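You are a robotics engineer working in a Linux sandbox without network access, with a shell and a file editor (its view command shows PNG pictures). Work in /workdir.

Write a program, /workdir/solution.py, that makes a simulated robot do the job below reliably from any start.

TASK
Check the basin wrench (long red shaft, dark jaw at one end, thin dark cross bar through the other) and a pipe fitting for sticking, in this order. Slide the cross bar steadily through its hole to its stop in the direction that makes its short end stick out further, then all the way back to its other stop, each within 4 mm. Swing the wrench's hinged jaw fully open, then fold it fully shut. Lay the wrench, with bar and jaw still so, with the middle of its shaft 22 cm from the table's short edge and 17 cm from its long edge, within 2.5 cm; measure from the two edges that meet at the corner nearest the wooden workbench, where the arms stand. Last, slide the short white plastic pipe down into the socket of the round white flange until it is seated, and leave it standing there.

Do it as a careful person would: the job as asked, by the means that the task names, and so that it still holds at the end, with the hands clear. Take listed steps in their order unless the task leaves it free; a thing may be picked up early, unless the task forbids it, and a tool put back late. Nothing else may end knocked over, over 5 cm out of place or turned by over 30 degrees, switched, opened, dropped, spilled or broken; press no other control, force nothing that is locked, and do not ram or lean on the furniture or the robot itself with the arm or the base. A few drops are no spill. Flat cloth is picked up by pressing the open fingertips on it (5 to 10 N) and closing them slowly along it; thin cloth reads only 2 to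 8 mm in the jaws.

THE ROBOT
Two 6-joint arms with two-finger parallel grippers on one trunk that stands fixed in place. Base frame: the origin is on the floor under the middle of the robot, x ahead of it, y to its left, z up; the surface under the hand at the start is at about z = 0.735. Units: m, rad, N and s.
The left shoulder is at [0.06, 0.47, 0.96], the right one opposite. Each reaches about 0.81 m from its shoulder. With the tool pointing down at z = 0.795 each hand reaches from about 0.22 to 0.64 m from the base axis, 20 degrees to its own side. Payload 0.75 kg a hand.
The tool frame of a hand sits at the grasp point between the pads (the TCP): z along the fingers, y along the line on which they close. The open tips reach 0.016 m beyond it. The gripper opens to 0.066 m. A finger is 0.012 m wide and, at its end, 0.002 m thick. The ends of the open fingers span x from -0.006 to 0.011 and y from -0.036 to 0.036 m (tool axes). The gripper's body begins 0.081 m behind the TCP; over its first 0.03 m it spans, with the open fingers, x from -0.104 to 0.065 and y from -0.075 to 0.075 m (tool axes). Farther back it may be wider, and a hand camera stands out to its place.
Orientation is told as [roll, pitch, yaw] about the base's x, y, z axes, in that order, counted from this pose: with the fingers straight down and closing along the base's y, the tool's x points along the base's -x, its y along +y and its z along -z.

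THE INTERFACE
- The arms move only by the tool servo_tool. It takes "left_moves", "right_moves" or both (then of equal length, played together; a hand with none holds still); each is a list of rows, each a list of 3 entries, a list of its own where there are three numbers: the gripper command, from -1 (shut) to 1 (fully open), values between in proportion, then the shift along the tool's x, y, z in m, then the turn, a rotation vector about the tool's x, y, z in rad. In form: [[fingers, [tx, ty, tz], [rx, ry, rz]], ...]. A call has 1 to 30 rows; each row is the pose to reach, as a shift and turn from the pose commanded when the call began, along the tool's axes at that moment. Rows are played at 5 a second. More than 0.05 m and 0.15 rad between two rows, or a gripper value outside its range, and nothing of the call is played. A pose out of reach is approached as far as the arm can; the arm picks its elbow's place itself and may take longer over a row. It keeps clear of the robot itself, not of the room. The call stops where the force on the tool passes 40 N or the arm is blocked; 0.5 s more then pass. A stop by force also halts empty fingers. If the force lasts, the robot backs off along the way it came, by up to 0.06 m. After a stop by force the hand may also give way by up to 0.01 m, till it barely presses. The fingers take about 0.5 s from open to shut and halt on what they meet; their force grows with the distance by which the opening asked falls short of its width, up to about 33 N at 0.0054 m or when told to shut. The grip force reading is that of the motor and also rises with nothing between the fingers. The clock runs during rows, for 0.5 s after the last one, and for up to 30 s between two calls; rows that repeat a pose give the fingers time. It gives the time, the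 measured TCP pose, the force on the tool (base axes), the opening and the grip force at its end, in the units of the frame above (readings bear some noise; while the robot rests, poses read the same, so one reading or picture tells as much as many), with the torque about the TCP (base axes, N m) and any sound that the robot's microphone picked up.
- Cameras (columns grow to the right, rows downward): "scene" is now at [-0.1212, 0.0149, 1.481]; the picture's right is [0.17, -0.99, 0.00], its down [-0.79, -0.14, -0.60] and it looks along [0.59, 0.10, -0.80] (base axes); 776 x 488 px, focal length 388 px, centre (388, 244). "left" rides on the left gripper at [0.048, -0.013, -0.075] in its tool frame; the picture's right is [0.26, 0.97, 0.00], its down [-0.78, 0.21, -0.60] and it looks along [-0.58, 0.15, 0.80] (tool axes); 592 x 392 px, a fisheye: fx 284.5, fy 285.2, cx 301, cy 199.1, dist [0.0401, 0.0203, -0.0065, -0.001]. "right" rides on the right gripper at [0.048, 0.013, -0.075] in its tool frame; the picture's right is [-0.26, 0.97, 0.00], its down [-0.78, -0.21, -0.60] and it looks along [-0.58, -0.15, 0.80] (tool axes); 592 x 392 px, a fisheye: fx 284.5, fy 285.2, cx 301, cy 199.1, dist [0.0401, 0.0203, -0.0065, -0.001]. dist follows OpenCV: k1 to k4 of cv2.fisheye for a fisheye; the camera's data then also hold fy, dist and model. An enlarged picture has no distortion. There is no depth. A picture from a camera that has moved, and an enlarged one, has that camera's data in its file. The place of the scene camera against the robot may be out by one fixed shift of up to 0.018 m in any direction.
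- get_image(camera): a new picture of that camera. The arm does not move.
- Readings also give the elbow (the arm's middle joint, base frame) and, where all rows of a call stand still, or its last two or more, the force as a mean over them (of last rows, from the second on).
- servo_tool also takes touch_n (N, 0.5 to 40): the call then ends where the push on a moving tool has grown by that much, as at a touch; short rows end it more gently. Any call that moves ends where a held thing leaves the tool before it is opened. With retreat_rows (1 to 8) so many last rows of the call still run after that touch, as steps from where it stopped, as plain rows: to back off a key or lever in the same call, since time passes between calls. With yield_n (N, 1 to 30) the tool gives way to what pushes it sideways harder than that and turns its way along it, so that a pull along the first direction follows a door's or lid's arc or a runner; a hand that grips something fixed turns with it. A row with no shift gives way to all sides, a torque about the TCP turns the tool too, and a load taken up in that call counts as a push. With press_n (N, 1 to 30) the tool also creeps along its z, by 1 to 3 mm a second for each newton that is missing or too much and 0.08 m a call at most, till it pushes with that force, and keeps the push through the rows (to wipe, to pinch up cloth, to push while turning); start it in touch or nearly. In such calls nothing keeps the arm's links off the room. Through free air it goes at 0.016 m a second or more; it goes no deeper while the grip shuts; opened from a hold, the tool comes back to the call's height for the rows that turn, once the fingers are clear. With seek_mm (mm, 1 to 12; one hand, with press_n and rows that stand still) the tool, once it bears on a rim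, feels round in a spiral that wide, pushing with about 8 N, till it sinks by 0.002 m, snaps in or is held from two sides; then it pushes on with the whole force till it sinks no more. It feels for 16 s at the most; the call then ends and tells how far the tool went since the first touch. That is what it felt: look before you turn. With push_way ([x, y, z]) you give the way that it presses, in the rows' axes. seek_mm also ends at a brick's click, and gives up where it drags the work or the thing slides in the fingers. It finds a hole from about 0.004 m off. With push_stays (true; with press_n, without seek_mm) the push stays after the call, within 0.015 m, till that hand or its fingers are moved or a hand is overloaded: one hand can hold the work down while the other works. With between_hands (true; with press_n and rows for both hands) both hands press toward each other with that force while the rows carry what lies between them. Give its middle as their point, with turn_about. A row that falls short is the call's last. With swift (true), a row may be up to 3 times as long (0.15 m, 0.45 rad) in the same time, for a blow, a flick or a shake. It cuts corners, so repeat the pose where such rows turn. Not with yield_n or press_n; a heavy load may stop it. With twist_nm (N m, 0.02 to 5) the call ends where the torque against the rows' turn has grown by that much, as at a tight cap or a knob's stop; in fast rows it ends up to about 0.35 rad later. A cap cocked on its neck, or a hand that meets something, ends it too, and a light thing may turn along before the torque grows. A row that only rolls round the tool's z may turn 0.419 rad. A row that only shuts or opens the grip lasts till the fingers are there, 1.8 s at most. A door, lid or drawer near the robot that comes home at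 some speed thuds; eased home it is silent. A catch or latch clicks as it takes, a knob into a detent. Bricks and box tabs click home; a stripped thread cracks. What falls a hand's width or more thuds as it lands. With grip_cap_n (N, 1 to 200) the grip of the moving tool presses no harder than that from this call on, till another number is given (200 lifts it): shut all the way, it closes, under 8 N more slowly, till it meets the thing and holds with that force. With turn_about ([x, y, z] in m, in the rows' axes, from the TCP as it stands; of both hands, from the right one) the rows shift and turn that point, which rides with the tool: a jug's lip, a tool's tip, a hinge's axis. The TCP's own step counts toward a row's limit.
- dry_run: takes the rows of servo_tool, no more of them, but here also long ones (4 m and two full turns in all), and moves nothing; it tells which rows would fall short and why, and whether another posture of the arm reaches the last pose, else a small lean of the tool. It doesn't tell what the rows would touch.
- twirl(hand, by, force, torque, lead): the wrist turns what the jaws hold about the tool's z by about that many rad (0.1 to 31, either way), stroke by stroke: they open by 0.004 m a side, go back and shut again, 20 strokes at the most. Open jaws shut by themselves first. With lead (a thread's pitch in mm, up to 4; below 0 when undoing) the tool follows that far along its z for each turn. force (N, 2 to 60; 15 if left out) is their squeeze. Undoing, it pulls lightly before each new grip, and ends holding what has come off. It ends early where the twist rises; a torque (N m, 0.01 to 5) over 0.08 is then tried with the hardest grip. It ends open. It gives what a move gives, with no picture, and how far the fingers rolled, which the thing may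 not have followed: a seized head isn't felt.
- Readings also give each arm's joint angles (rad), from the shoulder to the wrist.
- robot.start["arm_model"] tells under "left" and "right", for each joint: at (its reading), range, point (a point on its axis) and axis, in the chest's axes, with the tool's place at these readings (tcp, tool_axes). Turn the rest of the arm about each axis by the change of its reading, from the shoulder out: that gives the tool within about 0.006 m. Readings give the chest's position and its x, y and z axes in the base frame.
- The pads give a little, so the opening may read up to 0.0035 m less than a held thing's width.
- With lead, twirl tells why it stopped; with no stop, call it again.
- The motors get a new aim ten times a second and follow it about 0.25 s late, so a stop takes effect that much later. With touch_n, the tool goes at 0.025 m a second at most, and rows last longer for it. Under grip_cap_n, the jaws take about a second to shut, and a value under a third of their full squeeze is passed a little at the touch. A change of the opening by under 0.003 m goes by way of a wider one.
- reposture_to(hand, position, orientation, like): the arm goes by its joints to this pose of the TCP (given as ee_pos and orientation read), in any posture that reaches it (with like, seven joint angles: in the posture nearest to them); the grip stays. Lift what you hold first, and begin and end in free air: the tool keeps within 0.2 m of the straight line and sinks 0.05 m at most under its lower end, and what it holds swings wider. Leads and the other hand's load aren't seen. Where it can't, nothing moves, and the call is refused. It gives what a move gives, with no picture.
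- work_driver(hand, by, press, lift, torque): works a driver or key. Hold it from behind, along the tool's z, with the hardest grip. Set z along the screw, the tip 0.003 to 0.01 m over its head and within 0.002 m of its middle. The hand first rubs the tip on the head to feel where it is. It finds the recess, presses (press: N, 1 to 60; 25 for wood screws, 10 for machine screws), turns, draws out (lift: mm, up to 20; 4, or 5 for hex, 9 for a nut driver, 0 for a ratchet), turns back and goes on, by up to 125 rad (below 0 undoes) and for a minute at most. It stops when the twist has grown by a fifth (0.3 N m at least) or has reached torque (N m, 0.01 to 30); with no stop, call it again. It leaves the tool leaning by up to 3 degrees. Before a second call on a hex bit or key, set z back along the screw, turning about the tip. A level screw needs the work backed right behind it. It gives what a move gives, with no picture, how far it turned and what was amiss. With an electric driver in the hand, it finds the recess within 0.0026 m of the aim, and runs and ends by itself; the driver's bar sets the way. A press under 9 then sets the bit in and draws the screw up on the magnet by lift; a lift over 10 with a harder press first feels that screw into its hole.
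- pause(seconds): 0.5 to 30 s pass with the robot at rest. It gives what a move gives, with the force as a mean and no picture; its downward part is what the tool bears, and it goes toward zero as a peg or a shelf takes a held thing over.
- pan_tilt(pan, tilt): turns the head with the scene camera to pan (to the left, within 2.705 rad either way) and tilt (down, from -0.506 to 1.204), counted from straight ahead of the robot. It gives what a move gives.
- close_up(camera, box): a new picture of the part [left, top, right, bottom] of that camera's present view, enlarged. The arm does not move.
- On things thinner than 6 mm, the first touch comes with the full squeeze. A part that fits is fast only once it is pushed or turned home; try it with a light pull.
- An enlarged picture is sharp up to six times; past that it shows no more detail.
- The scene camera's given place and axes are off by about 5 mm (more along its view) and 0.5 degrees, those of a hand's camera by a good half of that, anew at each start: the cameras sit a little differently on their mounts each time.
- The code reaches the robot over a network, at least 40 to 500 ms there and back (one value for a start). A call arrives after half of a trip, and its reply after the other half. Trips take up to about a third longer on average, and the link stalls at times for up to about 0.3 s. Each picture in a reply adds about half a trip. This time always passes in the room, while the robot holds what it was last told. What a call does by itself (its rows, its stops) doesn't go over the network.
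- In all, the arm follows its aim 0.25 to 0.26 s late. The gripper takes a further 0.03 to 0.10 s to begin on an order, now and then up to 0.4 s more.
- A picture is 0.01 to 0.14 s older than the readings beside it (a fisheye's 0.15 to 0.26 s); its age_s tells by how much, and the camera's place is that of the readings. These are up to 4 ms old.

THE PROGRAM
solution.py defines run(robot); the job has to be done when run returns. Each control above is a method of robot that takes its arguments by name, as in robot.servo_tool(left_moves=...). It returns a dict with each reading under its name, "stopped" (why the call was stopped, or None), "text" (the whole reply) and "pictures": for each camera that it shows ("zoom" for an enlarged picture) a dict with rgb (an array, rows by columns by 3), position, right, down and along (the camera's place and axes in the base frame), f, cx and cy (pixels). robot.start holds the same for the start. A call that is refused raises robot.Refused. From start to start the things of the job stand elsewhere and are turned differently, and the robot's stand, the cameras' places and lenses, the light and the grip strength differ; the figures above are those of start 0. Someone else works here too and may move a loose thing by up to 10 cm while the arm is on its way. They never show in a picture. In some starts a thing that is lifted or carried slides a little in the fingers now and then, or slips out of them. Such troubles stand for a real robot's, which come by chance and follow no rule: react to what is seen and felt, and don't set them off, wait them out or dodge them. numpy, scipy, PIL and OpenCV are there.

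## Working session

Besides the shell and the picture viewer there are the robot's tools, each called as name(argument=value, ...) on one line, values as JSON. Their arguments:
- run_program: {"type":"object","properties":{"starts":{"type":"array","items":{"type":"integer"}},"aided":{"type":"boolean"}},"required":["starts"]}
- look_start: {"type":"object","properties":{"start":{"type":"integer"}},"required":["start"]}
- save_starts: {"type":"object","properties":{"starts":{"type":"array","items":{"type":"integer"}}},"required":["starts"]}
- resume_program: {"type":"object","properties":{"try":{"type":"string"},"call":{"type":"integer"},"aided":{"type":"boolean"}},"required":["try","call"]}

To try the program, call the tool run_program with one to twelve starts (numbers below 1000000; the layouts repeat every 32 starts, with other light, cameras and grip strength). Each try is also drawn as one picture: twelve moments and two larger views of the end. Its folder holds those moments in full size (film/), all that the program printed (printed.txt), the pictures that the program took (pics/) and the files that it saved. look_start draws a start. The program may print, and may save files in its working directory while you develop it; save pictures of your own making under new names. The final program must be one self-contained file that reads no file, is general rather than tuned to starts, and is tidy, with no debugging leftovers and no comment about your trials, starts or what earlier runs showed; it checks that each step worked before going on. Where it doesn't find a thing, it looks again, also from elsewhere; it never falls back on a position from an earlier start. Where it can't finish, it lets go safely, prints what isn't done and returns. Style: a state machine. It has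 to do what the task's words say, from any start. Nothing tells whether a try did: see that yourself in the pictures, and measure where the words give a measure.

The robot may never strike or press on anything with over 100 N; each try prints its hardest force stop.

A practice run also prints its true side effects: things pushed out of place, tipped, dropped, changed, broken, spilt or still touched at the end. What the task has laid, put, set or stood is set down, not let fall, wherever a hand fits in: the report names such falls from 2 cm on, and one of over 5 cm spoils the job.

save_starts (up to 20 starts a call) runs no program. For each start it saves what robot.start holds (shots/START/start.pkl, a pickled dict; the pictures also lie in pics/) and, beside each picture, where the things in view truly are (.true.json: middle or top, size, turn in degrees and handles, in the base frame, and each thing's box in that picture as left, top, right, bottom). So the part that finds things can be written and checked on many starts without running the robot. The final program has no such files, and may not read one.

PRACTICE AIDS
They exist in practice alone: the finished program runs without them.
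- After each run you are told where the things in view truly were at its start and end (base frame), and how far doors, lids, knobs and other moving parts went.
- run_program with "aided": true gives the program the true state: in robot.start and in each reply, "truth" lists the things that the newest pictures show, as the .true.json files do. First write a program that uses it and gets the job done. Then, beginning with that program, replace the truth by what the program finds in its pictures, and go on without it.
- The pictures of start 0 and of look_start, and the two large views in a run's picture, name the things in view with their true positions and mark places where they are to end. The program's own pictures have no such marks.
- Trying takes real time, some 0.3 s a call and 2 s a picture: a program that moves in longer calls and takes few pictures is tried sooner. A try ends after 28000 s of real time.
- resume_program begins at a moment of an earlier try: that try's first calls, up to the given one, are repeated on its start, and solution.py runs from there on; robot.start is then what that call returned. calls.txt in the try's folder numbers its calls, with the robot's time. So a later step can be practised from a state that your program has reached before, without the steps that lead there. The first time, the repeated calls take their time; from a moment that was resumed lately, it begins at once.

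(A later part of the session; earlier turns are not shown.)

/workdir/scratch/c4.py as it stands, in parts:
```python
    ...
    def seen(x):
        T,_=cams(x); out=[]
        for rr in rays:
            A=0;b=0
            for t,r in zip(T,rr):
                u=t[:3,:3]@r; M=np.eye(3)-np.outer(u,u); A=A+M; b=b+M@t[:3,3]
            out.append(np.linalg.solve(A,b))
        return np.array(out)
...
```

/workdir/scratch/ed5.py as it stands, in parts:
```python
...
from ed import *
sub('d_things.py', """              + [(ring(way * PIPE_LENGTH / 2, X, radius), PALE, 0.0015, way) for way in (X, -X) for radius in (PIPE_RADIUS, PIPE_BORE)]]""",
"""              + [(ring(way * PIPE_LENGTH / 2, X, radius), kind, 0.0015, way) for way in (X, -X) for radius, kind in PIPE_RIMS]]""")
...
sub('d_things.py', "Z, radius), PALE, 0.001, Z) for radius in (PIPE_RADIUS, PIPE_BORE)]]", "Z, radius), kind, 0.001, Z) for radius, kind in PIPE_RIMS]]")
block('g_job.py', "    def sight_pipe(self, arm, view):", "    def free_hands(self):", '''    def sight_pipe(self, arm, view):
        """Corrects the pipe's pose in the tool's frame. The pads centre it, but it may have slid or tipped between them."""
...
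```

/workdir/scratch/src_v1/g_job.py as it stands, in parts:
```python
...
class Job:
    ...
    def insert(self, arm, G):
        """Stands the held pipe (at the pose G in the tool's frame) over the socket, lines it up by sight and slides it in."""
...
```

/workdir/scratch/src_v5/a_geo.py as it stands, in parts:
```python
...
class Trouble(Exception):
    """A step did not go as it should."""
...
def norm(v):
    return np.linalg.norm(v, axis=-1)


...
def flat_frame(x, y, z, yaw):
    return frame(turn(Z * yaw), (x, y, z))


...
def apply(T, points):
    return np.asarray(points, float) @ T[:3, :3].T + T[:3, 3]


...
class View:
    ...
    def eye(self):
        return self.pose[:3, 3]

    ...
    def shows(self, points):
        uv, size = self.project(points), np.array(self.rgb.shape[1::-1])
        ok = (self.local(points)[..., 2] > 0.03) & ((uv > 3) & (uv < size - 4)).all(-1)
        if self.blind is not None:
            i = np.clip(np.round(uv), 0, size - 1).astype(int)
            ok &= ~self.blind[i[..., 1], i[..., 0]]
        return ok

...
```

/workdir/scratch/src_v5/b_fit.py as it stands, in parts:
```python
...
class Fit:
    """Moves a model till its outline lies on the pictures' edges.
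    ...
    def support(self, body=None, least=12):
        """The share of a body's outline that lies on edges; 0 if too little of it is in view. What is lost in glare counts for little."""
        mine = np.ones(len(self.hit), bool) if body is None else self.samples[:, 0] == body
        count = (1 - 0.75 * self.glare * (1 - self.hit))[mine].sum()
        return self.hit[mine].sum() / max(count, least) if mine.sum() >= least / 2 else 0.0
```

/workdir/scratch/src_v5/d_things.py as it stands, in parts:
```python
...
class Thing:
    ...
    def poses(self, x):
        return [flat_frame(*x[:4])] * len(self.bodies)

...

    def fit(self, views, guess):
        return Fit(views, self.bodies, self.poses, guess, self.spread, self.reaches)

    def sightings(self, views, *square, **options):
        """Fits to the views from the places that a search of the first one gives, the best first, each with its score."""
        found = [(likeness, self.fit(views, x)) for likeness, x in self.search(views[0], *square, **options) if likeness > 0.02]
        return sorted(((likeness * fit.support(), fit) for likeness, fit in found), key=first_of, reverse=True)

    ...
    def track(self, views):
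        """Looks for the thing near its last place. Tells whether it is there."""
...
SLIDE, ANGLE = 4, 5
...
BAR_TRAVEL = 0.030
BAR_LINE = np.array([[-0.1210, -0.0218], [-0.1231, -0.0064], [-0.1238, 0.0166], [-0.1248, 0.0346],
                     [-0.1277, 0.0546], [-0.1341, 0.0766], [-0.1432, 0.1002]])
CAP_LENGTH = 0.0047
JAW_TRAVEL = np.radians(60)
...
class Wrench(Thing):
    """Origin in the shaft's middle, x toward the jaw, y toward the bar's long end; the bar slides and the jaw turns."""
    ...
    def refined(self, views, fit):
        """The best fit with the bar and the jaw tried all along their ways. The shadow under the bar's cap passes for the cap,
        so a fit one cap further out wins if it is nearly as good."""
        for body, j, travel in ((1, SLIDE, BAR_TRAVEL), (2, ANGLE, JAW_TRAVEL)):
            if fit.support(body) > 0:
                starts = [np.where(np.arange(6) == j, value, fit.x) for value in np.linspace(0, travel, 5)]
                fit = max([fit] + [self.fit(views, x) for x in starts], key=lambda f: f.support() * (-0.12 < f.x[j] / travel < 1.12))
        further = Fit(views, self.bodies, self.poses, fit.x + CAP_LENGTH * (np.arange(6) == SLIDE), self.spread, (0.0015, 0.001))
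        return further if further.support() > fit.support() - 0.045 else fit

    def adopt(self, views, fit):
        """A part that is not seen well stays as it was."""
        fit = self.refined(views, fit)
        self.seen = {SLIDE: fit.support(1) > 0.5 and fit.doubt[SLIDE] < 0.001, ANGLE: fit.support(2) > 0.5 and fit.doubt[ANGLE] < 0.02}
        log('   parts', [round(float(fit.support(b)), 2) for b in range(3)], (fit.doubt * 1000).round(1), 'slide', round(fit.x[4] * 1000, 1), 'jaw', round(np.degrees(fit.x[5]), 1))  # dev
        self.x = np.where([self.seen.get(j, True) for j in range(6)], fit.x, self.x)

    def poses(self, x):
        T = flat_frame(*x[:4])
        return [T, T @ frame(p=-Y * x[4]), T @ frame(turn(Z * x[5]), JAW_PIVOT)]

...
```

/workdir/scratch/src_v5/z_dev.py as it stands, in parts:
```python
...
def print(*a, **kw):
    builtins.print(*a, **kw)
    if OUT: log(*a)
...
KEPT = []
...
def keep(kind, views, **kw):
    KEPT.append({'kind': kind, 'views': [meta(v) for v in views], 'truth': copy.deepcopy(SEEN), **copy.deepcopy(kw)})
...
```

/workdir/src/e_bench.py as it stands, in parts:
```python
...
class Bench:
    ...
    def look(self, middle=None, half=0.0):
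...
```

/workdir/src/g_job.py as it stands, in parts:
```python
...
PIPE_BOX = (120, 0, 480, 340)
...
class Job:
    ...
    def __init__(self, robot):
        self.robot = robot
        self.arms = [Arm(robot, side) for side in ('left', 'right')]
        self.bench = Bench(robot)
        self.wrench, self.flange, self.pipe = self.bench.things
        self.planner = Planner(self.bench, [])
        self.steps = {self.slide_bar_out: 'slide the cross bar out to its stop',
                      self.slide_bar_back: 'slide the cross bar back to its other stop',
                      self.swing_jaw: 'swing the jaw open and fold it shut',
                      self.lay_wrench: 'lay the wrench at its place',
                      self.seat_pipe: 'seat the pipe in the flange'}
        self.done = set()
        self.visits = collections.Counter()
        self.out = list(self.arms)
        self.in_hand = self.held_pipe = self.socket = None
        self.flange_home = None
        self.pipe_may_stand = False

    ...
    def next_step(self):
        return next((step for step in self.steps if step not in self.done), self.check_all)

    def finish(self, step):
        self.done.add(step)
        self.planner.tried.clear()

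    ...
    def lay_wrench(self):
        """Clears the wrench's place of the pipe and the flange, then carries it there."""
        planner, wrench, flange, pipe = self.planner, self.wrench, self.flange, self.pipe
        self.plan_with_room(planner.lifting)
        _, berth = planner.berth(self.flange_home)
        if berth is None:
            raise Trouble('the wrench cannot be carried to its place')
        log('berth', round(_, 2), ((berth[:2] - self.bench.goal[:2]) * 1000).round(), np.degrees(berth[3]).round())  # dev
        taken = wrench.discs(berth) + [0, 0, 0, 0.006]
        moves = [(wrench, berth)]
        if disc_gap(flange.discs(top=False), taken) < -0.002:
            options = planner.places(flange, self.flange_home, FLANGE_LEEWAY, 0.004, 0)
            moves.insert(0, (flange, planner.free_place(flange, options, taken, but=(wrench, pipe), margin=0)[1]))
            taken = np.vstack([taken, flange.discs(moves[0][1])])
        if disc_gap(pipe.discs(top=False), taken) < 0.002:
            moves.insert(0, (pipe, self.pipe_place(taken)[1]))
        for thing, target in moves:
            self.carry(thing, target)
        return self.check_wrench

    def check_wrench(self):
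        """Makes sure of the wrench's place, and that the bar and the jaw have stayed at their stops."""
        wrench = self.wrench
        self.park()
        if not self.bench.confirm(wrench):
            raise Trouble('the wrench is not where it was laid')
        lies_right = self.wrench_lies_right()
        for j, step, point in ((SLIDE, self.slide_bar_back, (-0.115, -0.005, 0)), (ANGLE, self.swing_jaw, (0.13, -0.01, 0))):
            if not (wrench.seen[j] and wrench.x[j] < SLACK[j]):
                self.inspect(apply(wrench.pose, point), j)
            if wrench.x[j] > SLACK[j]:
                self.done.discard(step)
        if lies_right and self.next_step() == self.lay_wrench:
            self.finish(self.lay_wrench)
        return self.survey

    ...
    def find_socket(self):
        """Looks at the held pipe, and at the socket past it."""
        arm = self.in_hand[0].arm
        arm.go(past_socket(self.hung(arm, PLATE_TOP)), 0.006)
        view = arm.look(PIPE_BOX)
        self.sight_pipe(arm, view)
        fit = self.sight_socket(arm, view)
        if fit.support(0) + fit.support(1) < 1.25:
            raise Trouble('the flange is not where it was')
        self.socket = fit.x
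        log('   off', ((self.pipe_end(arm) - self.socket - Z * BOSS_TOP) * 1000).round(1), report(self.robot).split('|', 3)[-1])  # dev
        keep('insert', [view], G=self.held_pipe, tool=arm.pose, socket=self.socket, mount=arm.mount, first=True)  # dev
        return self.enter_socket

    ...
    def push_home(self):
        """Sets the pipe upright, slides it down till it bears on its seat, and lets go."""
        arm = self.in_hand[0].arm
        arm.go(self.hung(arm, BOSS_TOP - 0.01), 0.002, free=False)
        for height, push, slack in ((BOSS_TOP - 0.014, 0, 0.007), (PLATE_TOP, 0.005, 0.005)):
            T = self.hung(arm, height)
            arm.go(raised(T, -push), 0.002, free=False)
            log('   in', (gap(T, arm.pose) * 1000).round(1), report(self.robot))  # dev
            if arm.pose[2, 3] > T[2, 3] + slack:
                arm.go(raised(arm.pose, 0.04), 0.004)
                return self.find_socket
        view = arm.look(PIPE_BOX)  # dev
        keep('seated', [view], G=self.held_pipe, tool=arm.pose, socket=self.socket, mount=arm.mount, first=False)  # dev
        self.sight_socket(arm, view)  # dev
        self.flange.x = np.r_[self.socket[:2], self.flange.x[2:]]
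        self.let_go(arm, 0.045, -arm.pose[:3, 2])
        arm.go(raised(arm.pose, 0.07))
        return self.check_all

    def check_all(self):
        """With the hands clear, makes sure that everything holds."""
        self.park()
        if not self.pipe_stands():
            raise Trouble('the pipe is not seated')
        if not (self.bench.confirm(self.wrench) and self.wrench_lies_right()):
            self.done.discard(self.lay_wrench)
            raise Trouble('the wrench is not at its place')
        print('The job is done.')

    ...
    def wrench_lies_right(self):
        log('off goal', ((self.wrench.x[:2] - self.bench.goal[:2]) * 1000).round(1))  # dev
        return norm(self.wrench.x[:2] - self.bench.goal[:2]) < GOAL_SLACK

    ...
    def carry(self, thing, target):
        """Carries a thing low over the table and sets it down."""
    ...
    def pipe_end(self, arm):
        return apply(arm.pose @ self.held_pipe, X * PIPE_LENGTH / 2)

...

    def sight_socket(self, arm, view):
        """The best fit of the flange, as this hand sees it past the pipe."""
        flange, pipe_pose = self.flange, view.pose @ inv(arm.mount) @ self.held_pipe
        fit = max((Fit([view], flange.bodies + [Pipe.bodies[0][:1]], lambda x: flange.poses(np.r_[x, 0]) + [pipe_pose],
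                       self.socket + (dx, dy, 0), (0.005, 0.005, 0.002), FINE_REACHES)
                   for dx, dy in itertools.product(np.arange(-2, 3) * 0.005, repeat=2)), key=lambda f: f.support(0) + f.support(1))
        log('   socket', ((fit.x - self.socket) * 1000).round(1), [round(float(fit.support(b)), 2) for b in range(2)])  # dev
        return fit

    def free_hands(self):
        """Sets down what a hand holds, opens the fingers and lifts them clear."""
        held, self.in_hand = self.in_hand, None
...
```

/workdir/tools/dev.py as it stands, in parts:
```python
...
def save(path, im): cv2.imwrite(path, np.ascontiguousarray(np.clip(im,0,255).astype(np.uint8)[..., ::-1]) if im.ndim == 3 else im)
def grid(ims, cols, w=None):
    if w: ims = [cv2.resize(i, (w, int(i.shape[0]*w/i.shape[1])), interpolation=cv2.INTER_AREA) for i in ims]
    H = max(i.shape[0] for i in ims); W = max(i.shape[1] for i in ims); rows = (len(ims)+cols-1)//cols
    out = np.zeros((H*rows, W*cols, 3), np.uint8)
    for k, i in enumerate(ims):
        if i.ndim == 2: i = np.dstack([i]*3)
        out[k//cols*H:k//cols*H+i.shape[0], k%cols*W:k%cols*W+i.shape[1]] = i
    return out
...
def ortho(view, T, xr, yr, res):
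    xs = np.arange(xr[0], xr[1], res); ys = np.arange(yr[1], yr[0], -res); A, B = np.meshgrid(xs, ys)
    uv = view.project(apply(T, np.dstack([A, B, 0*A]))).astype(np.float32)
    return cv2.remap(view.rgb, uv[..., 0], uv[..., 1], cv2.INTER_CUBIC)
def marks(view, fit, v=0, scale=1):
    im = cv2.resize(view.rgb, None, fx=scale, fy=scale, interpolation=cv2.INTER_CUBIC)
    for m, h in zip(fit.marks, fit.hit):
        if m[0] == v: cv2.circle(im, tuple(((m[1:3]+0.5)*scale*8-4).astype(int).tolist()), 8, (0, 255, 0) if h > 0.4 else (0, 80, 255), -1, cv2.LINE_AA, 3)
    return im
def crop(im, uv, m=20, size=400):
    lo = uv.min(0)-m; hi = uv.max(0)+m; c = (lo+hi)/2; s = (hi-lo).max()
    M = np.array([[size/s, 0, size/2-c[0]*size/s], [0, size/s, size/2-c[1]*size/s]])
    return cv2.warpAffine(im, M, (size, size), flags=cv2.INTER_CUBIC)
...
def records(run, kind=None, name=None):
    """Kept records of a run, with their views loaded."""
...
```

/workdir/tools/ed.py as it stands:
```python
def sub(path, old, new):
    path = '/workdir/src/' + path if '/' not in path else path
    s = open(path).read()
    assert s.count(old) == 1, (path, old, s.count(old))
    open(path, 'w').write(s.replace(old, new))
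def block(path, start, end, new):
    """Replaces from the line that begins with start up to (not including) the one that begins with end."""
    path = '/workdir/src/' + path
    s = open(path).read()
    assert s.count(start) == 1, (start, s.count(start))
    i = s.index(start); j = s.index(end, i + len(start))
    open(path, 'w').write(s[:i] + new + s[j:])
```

View /workdir/scratch/o.png

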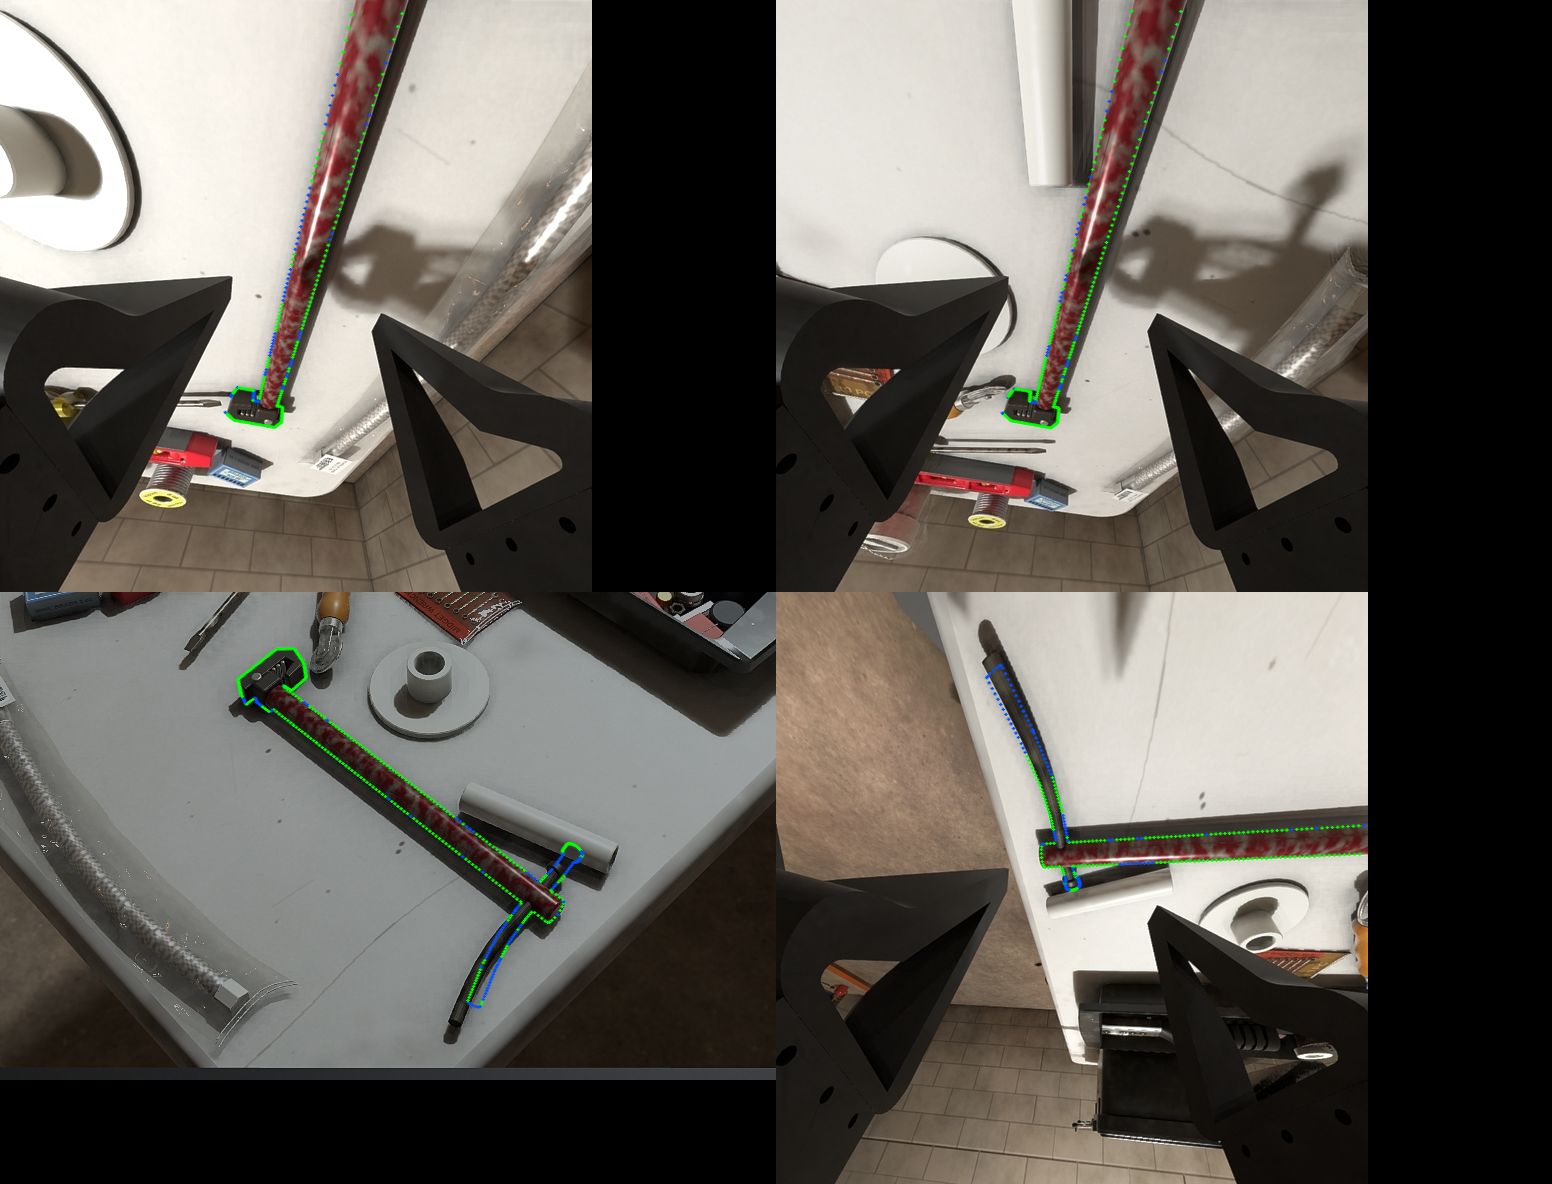

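```bash
cd /workdir; cat > scratch/w2.py <<'E'
import sys; sys.path.insert(0,'tools')
from dev import *
R=records('044_start19','track','basin wrench')
ims=[]
for k in (16,20,26,27):
    r=R[k]; v=r['views'][0]; print(k,v.path,r['x'].round(4),r['truth']['basin wrench'],r['truth']['wrench cross bar'].get('centre'))
    w=Wrench(); w.x=r['x'].copy(); w.x[4]=0
    fit=w.fit([v],w.x); print([round(fit.support(b),2) for b in range(3)],fit.x.round(4))
    T=flat_frame(*R[16 if k<25 else 26]['x'][:4])
    ims.append(np.clip(ortho(v,T,(-0.18,-0.06),(-0.05,0.13),0.0003)*(200/v.white.mean()),0,255))
save('scratch/o.png',grid(ims,4))
E
python3 scratch/w2.py | cut -c1-330
```

```text
16 /workdir/runs/044_start19/pics/150_zoom.png [ 0.4038  0.0475  0.744   0.8384  0.0003 -0.0227] {'name': 'basin wrench', 'centre': [0.413, 0.046, 0.745], 'size': [0.28, 0.02, 0.022], 'yaw': 48.0, 'tilt': 0, 'foot_top_z': [0.733, 0.757]} [0.299, -0.024, 0.744]
[np.float64(0.67), np.float64(0.77), np.float64(0.89)] [ 0.4046  0.0463  0.744   0.8436 -0.0049  0.0274]
20 /workdir/runs/044_start19/pics/162_zoom.png [ 0.405   0.0467  0.744   0.839   0.0003 -0.0074] {'name': 'basin wrench', 'centre': [0.413, 0.046, 0.745], 'size': [0.28, 0.02, 0.022], 'yaw': 48.0, 'tilt': 0, 'foot_top_z': [0.733, 0.757]} [0.299, -0.024, 0.744]
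[np.float64(0.67), np.float64(0.79), np.float64(0.9)] [ 0.4047  0.0463  0.744   0.8437 -0.005   0.0286]
26 /workdir/runs/044_start19/pics/209_zoom.png [ 0.4058  0.0445  0.744   0.8502 -0.0004  0.0078] {'name': 'basin wrench', 'centre': [0.414, 0.043, 0.745], 'size': [0.28, 0.02, 0.022], 'yaw': 49.0, 'tilt': 0, 'foot_top_z': [0.733, 0.757]} [0.301, -0.027, 0.744]
[np.float64(0.66), np.float64(0.73), np.float64(0.9)] [ 0.4055  0.044   0.744   0.8526 -0.0046  0.0281]
27 /workdir/runs/044_start19/pics/248_zoom.png [0.4059 0.0446 0.744  0.8495 0.0004 0.0038] {'name': 'basin wrench', 'centre': [0.414, 0.043, 0.745], 'size': [0.28, 0.02, 0.022], 'yaw': 49.0, 'tilt': 0, 'foot_top_z': [0.733, 0.757]} [0.301, -0.027, 0.744]
[np.float64(0.69), np.float64(0.87), np.float64(0.96)] [0.4058 0.0447 0.744  0.8489 0.0004 0.0055]
```

View /workdir/scratch/o.png

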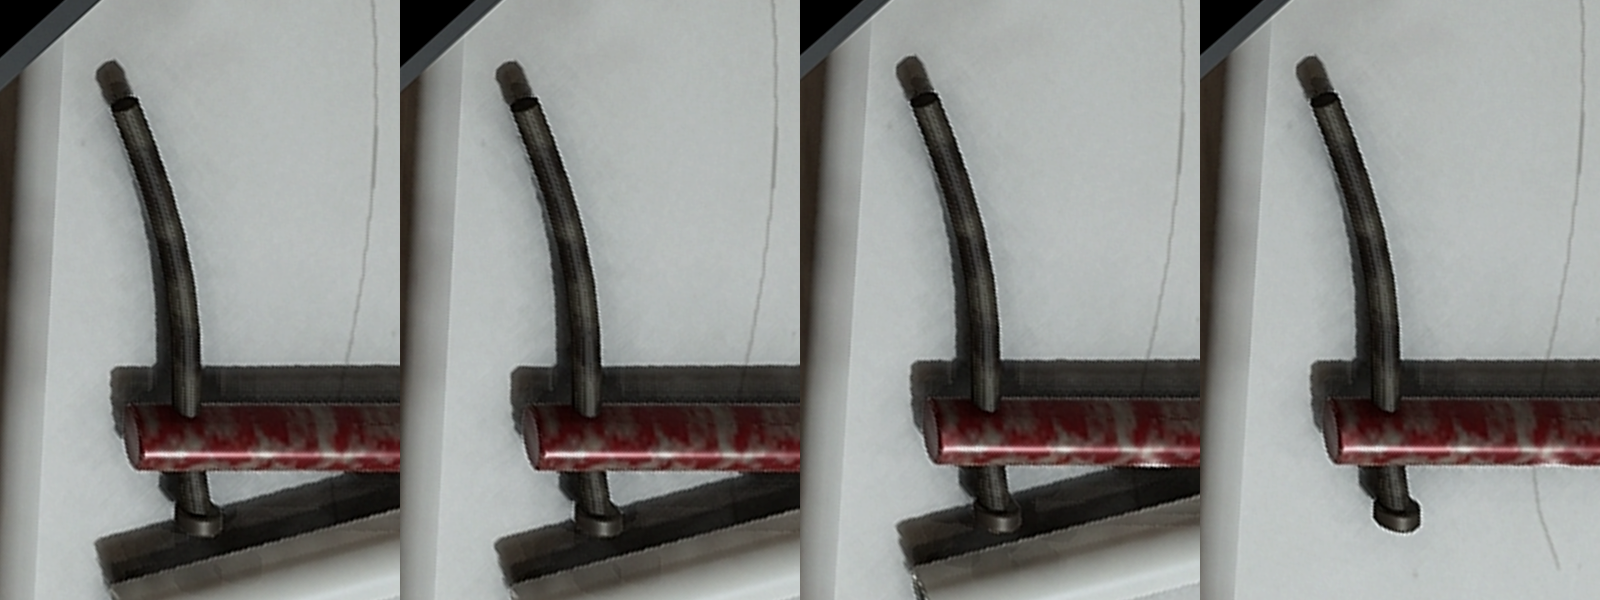

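```bash
cd /workdir; python3 - <<'E'
import sys; sys.path.insert(0,'tools')
from ed import *
sub('d_things.py', '''        for body, j, travel in ((1, SLIDE, BAR_TRAVEL), (2, ANGLE, JAW_TRAVEL)):''', '''        for body, j, travel, low in ((1, SLIDE, BAR_TRAVEL, -0.25), (2, ANGLE, JAW_TRAVEL, -0.12)):''')
sub('d_things.py', "(-0.12 < f.x[j] / travel < 1.12)", "(low < f.x[j] / travel < 1.12)")
sub('d_things.py', "        return further if further.support() > fit.support() - 0.045 else fit", "        return further if further.support() > fit.support() - 0.045 or fit.x[SLIDE] < -CAP_LENGTH / 2 else fit")

sub('g_job.py', '''                      self.lay_wrench: 'lay the wrench at its place',
''', '''                      self.lay_wrench: 'lay the wrench at its place',
                      self.check_wrench: 'check that the bar and the jaw have stayed at their stops',
''')
sub('g_job.py', '''            self.carry(thing, target)
        return self.check_wrench
''', '''            self.carry(thing, target)
        self.finish(self.lay_wrench)
        return self.check_wrench
''')
sub('g_job.py', '''        lies_right = self.wrench_lies_right()
        for j, step''', '''        if not self.wrench_lies_right():
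            self.done.discard(self.lay_wrench)
        for j, step''')
sub('g_job.py', '''                self.done.discard(step)
        if lies_right and self.next_step() == self.lay_wrench:
            self.finish(self.lay_wrench)
''', '''                self.done -= {step, self.lay_wrench}
        if self.lay_wrench in self.done:
            self.finish(self.check_wrench)
''')
sub('g_job.py', '''            self.done.discard(self.lay_wrench)
            raise Trouble('the wrench is not at its place')''', '''            self.done.discard(self.check_wrench)
            raise Trouble('the wrench is not at its place')''')
sub('g_job.py', '''        view = arm.look(PIPE_BOX)  # dev
        keep('seated', [view], G=self.held_pipe, tool=arm.pose, socket=self.socket, mount=arm.mount, first=False)  # dev
        self.sight_socket(arm, view)  # dev
        self.flange.x = np.r_[self.socket[:2], self.flange.x[2:]]
''', '''        socket = self.sight_socket(arm, arm.look(PIPE_BOX), 1.1)
        if norm((socket - self.pipe_end(arm))[:2]) > 0.008:
            raise Trouble('the pipe is not in the socket')
        self.flange.x = np.r_[socket[:2], self.flange.x[2:]]
''')
sub('g_job.py', '''        fit = self.sight_socket(arm, view)
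        if fit.support(0) + fit.support(1) < 1.25:
            raise Trouble('the flange is not where it was')
        self.socket = fit.x
''', '''        self.socket = self.sight_socket(arm, view, 1.25)
''')
sub('g_job.py', '''    def sight_socket(self, arm, view):
        """The best fit of the flange, as this hand sees it past the pipe."""''', '''    def sight_socket(self, arm, view, least):
        """The flange's place, as this hand sees it past the pipe. Its plate and its boss must have this much support together."""''')
sub('g_job.py', '''for b in range(2)])  # dev
        return fit
''', '''for b in range(2)])  # dev
        if fit.support(0) + fit.support(1) < least:
            raise Trouble('the flange is not where it was')
        return fit.x
''')
E
cat > scratch/w3.py <<'E'
import sys; sys.path.insert(0,'tools')
from dev import *
import dev
dev.log=lambda *a: None
for run in sys.argv[1:]:
    out=[]
    for k,r in enumerate(records(run,'track','basin wrench')):
        if len(r['views'])!=1: continue
        w=Wrench(); w.x=r['x'].copy(); t=r['truth']
        ok=w.track(r['views']); KEPT.clear()
        if not ok: out.append('%d:lost'%k); continue
        es=(w.x[4]-t['wrench cross bar']['now'])*1000; ej=np.degrees(w.x[5])-t['wrench jaw']['now']
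        if w.seen[SLIDE] and abs(es)>1.5: out.append('%d:slide %.1f'%(k,es))
        if w.seen[ANGLE] and abs(ej)>3: out.append('%d:jaw %.1f'%(k,ej))
        if r['views'][0].eye[2]>1.3 and not all(w.seen.values()): out.append('%d:scene unseen %s'%(k,list(w.seen.values())))
    print(run,k+1,out,flush=True)
E
(python3 scratch/w3.py 044_start19 044_start20 044_start21 044_start23 044_start26 035_start11 035_start12 035_start15 > scratch/a.txt &) ; python3 scratch/w3.py 044_start27 044_start29 044_start30 035_start4 035_start17 032_start16 032_start24 031_start5 031_start28 > scratch/b.txt; sleep 20; cat scratch/a.txt scratch/b.txt | sed 's/np\.//g'
```

```text
044_start19 28 []
044_start20 21 []
044_start21 19 ['8:jaw -3.9']
044_start23 21 []
044_start26 25 ['13:jaw -5.4', '14:lost', '15:lost']
035_start11 21 []
035_start12 24 ['14:jaw 4.5']
035_start15 24 ['16:jaw 3.3', '17:jaw 6.9']
044_start27 24 ['0:jaw 9.6', '1:jaw 9.6', '3:jaw 9.6', '4:jaw 9.6', '6:jaw 9.6', '13:lost', '18:slide 6.0', '19:jaw 3.1', '20:jaw 8.3', '22:jaw 8.5', '23:jaw 8.2']
044_start29 19 []
044_start30 21 []
035_start4 19 ['0:scene unseen [False_, True_]', '3:scene unseen [False_, True_]', '4:scene unseen [False_, True_]', '6:scene unseen [False_, True_]', '14:slide -3.4', '14:jaw -3.3', '15:slide -5.2']
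035_start17 23 []
032_start16 21 ['17:slide -2.9', '17:jaw 4.1']
032_start24 19 ['12:jaw -5.3', '15:slide 1.5']
031_start5 30 ['9:lost', '10:scene unseen [False_, False_]', '15:slide -15.3', '17:slide -1.9']
031_start28 17 ['9:jaw -6.0']
```

```bash
cd /workdir; cat > scratch/w1.py <<'E'
import sys; sys.path.insert(0,'tools')
from dev import *
ims=[]
for a in sys.argv[1:]:
    run,k,part=a.split(':'); k=int(k)
    R=records(run,'track','basin wrench')
    r=R[k]; w=Wrench(); w.x=r['x'].copy(); v=r['views'][0]
    found = w.sightings([v], w.x, 0.025, 0.25) + w.sightings([v], w.x, 0.005, 0.03, count=1)
    fit=w.refined([v],max((f for s,f in found),key=Fit.support))
    print(a,v.path[-12:],[round(float(fit.support(b)),2) for b in range(3)],r['x'][4:].round(4),fit.x[4:].round(4), r['truth'].get('wrench cross bar',{}).get('now'),r['truth'].get('wrench jaw',{}).get('now'))
    m=fit.marks[fit.samples[:,0]==int(part)][:,1:3]
    ims.append(crop(marks(v,fit,scale=2),m*2,40,500))
save('scratch/o.png',grid(ims,3))
E
python3 scratch/w1.py 044_start27:0:2 044_start27:18:1 035_start4:14:1 035_start4:15:1 031_start5:15:1 035_start15:17:2
```

```text
044_start27:0:2 011_zoom.png [0.62, 0.74, 0.72] [0.008  0.1671] [0.008  0.1704] 0.008 0.2
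044_start27:18:1 152_zoom.png [0.5, 0.7, 0.85] [-0.0002 -0.0251] [ 0.0061 -0.0184] 0.0001 0.0
035_start4:14:1 130_zoom.png [0.5, 0.99, 0.85] [-0.0006 -0.0122] [-0.0033 -0.056 ] 0.0001 0.1
035_start4:15:1 147_zoom.png [0.54, 0.91, 0.95] [-0.0006 -0.0122] [-0.0052 -0.0184] 0.0 0.2
031_start5:15:1 148_zoom.png [0.36, 0.56, 0.85] [-0.0011  0.0004] [0.0031 0.1922] 0.0184 8.9
035_start15:17:2 189_zoom.png [0.63, 0.71, 0.71] [0.0014 0.0552] [-0.      0.1198] 0.0008 -0.0
```

View /workdir/scratch/o.png

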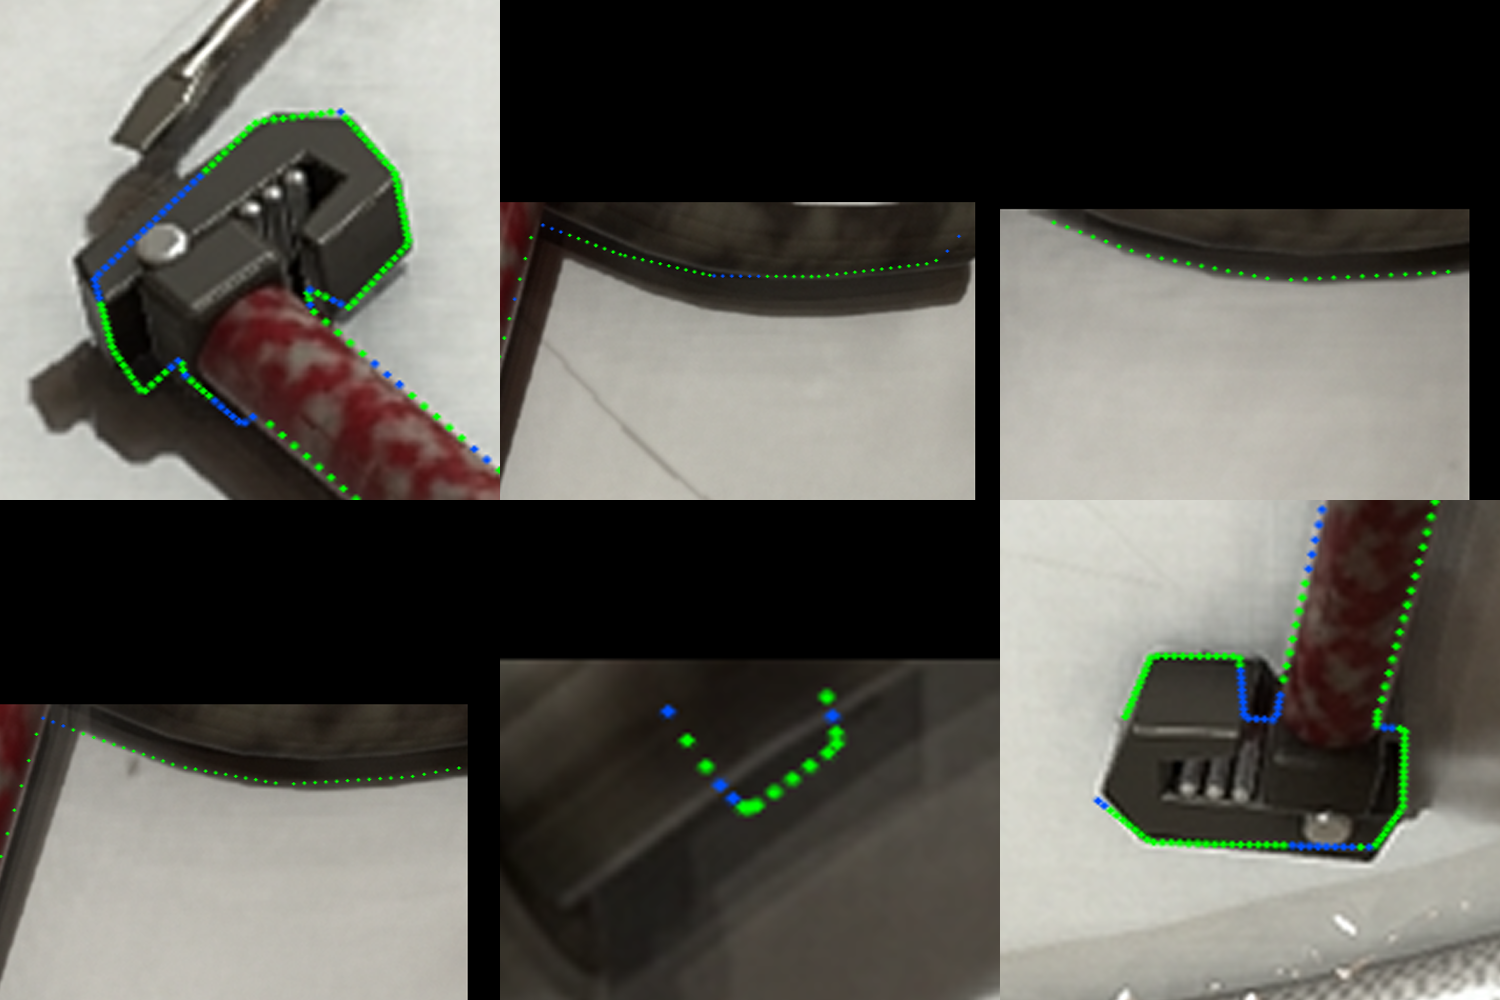

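```bash
cd /workdir; python3 - <<'E'
import sys; sys.path.insert(0,'tools')
from ed import *
sub('d_things.py', '''        further = Fit(views, self.bodies, self.poses, fit.x + CAP_LENGTH * (np.arange(6) == SLIDE), self.spread, (0.0015, 0.001))
''', '''        if 0.03 < fit.x[ANGLE] < 0.25:
            shut = [np.r_[apply(flat_frame(*fit.x[:4]), X * along), fit.x[3:5], 0] for along in (0, 0.0015, 0.003, 0.0045)]
            fit = max([fit] + [self.fit(views, x, (0.0015, 0.001)) for x in shut], key=Fit.support)
        further = self.fit(views, fit.x + CAP_LENGTH * (np.arange(6) == SLIDE), (0.0015, 0.001))
''')
sub('d_things.py', '''    def fit(self, views, guess):
        return Fit(views, self.bodies, self.poses, guess, self.spread, self.reaches)''', '''    def fit(self, views, guess, reaches=None):
        return Fit(views, self.bodies, self.poses, guess, self.spread, reaches or self.reaches)''')
sub('d_things.py', '''        self.seen = {SLIDE: fit.support(1) > 0.5 and fit.doubt[SLIDE] < 0.001, ANGLE: fit.support(2) > 0.5 and fit.doubt[ANGLE] < 0.02}
''', '''        cap = apply(self.poses(fit.x)[1], [*BAR_LINE[0], 0])
        self.seen = {SLIDE: fit.support(1) > 0.5 and fit.doubt[SLIDE] < 0.001 and any(view.shows(cap) for view in views),
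                     ANGLE: fit.support(2) > 0.5 and fit.doubt[ANGLE] < 0.02}
''')
E
sed -i "s/        if r\['views'\]\[0\].eye/        n+=w.seen[SLIDE]\n&/; s/    out=\[\]/    out=[]; n=0/; s/print(run,k+1,out/print(run,k+1,n,out/" scratch/w3.py
(python3 scratch/w3.py 044_start19 044_start20 044_start21 044_start23 044_start26 035_start11 035_start12 035_start15 > scratch/a.txt &) ; python3 scratch/w3.py 044_start27 044_start29 044_start30 035_start4 035_start17 032_start16 032_start24 031_start5 031_start28 > scratch/b.txt; sleep 20; cat scratch/a.txt scratch/b.txt | sed 's/np\.//g'
```

```text
044_start19 28 17 []
044_start20 21 12 []
044_start21 19 14 ['8:jaw -3.9']
044_start23 21 13 []
044_start26 25 13 ['13:jaw -5.4', '14:lost', '15:lost']
035_start11 21 14 []
035_start12 24 18 ['14:jaw 4.5']
035_start15 24 17 ['16:jaw 3.3', '17:jaw 6.9']
044_start27 24 13 ['0:jaw 9.6', '1:jaw 9.6', '3:jaw 9.6', '4:jaw 9.5', '6:jaw 9.6', '13:lost', '19:jaw 3.1', '20:jaw 8.3', '22:jaw 8.5', '23:jaw 8.2']
044_start29 19 14 []
044_start30 21 14 []
035_start4 19 8 ['0:scene unseen [False_, True_]', '3:scene unseen [False_, True_]', '4:scene unseen [False_, True_]', '6:scene unseen [False_, True_]', '14:jaw -3.3']
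035_start17 23 16 []
032_start16 21 12 ['17:jaw 4.1']
032_start24 19 14 ['12:jaw -5.3', '15:slide 1.5']
031_start5 30 15 ['9:lost', '10:scene unseen [False_, False_]', '17:slide -5.1']
031_start28 17 11 ['9:jaw -6.0']
```

```bash
cd /workdir; ls; wc -l src/*; cat tools/build.sh; cat tools/brief.sh
```

```text
__pycache__
pics
runs
scratch
shots
solution.py
src
start0
tools
  182 src/a_geo.py
  139 src/b_fit.py
  334 src/c_arm.py
  304 src/d_things.py
  152 src/e_bench.py
  244 src/f_plan.py
  514 src/g_job.py
   63 src/z_dev.py
 1932 total
#!/bin/bash
# usage: build.sh [extra.py]   |   build.sh final   |   build.sh resume runs/NNN/ck_x.pkl
cd /workdir
if [ "$1" = final ]; then cat src/[a-y]_*.py | grep -v '# dev$' | sed 's/  # final$//' > solution.py
elif [ "$1" = resume ]; then cat src/[a-z]_*.py | grep -v '# final$' > solution.py
cat >> solution.py <<EOT
def run(robot):
    D = restore(Spy(robot), '/workdir/$2')
    D['job'].run_from(getattr(D['job'], D['name']))
EOT
else cat src/[a-z]_*.py $1 | grep -v '# final$' > solution.py; fi
python3 -m py_compile solution.py
#!/bin/bash
for d in "$@"; do for r in /workdir/runs/$d*; do echo -n "$(basename $r): "; grep -E "^(==|Trouble|plan|room|berth|Not|The job|Traceback|.*Error)" $r/out.txt | awk '/^==/{sub("slide_bar_","",$2); printf "%s ",$2;next} /^plan/{for(i=2;i<=NF;i++) if($i=="left"||$i=="right"){printf "(%s %s%s) ",substr($2,1,1),$(i-1),substr($i,1,1)};next} /^(berth|room)/{printf "[%s %s] ",$1,$2;next} {printf "<%s> ",substr($0,1,110)}' | sed 's/set_up calibrate survey//'; echo; done; done
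```

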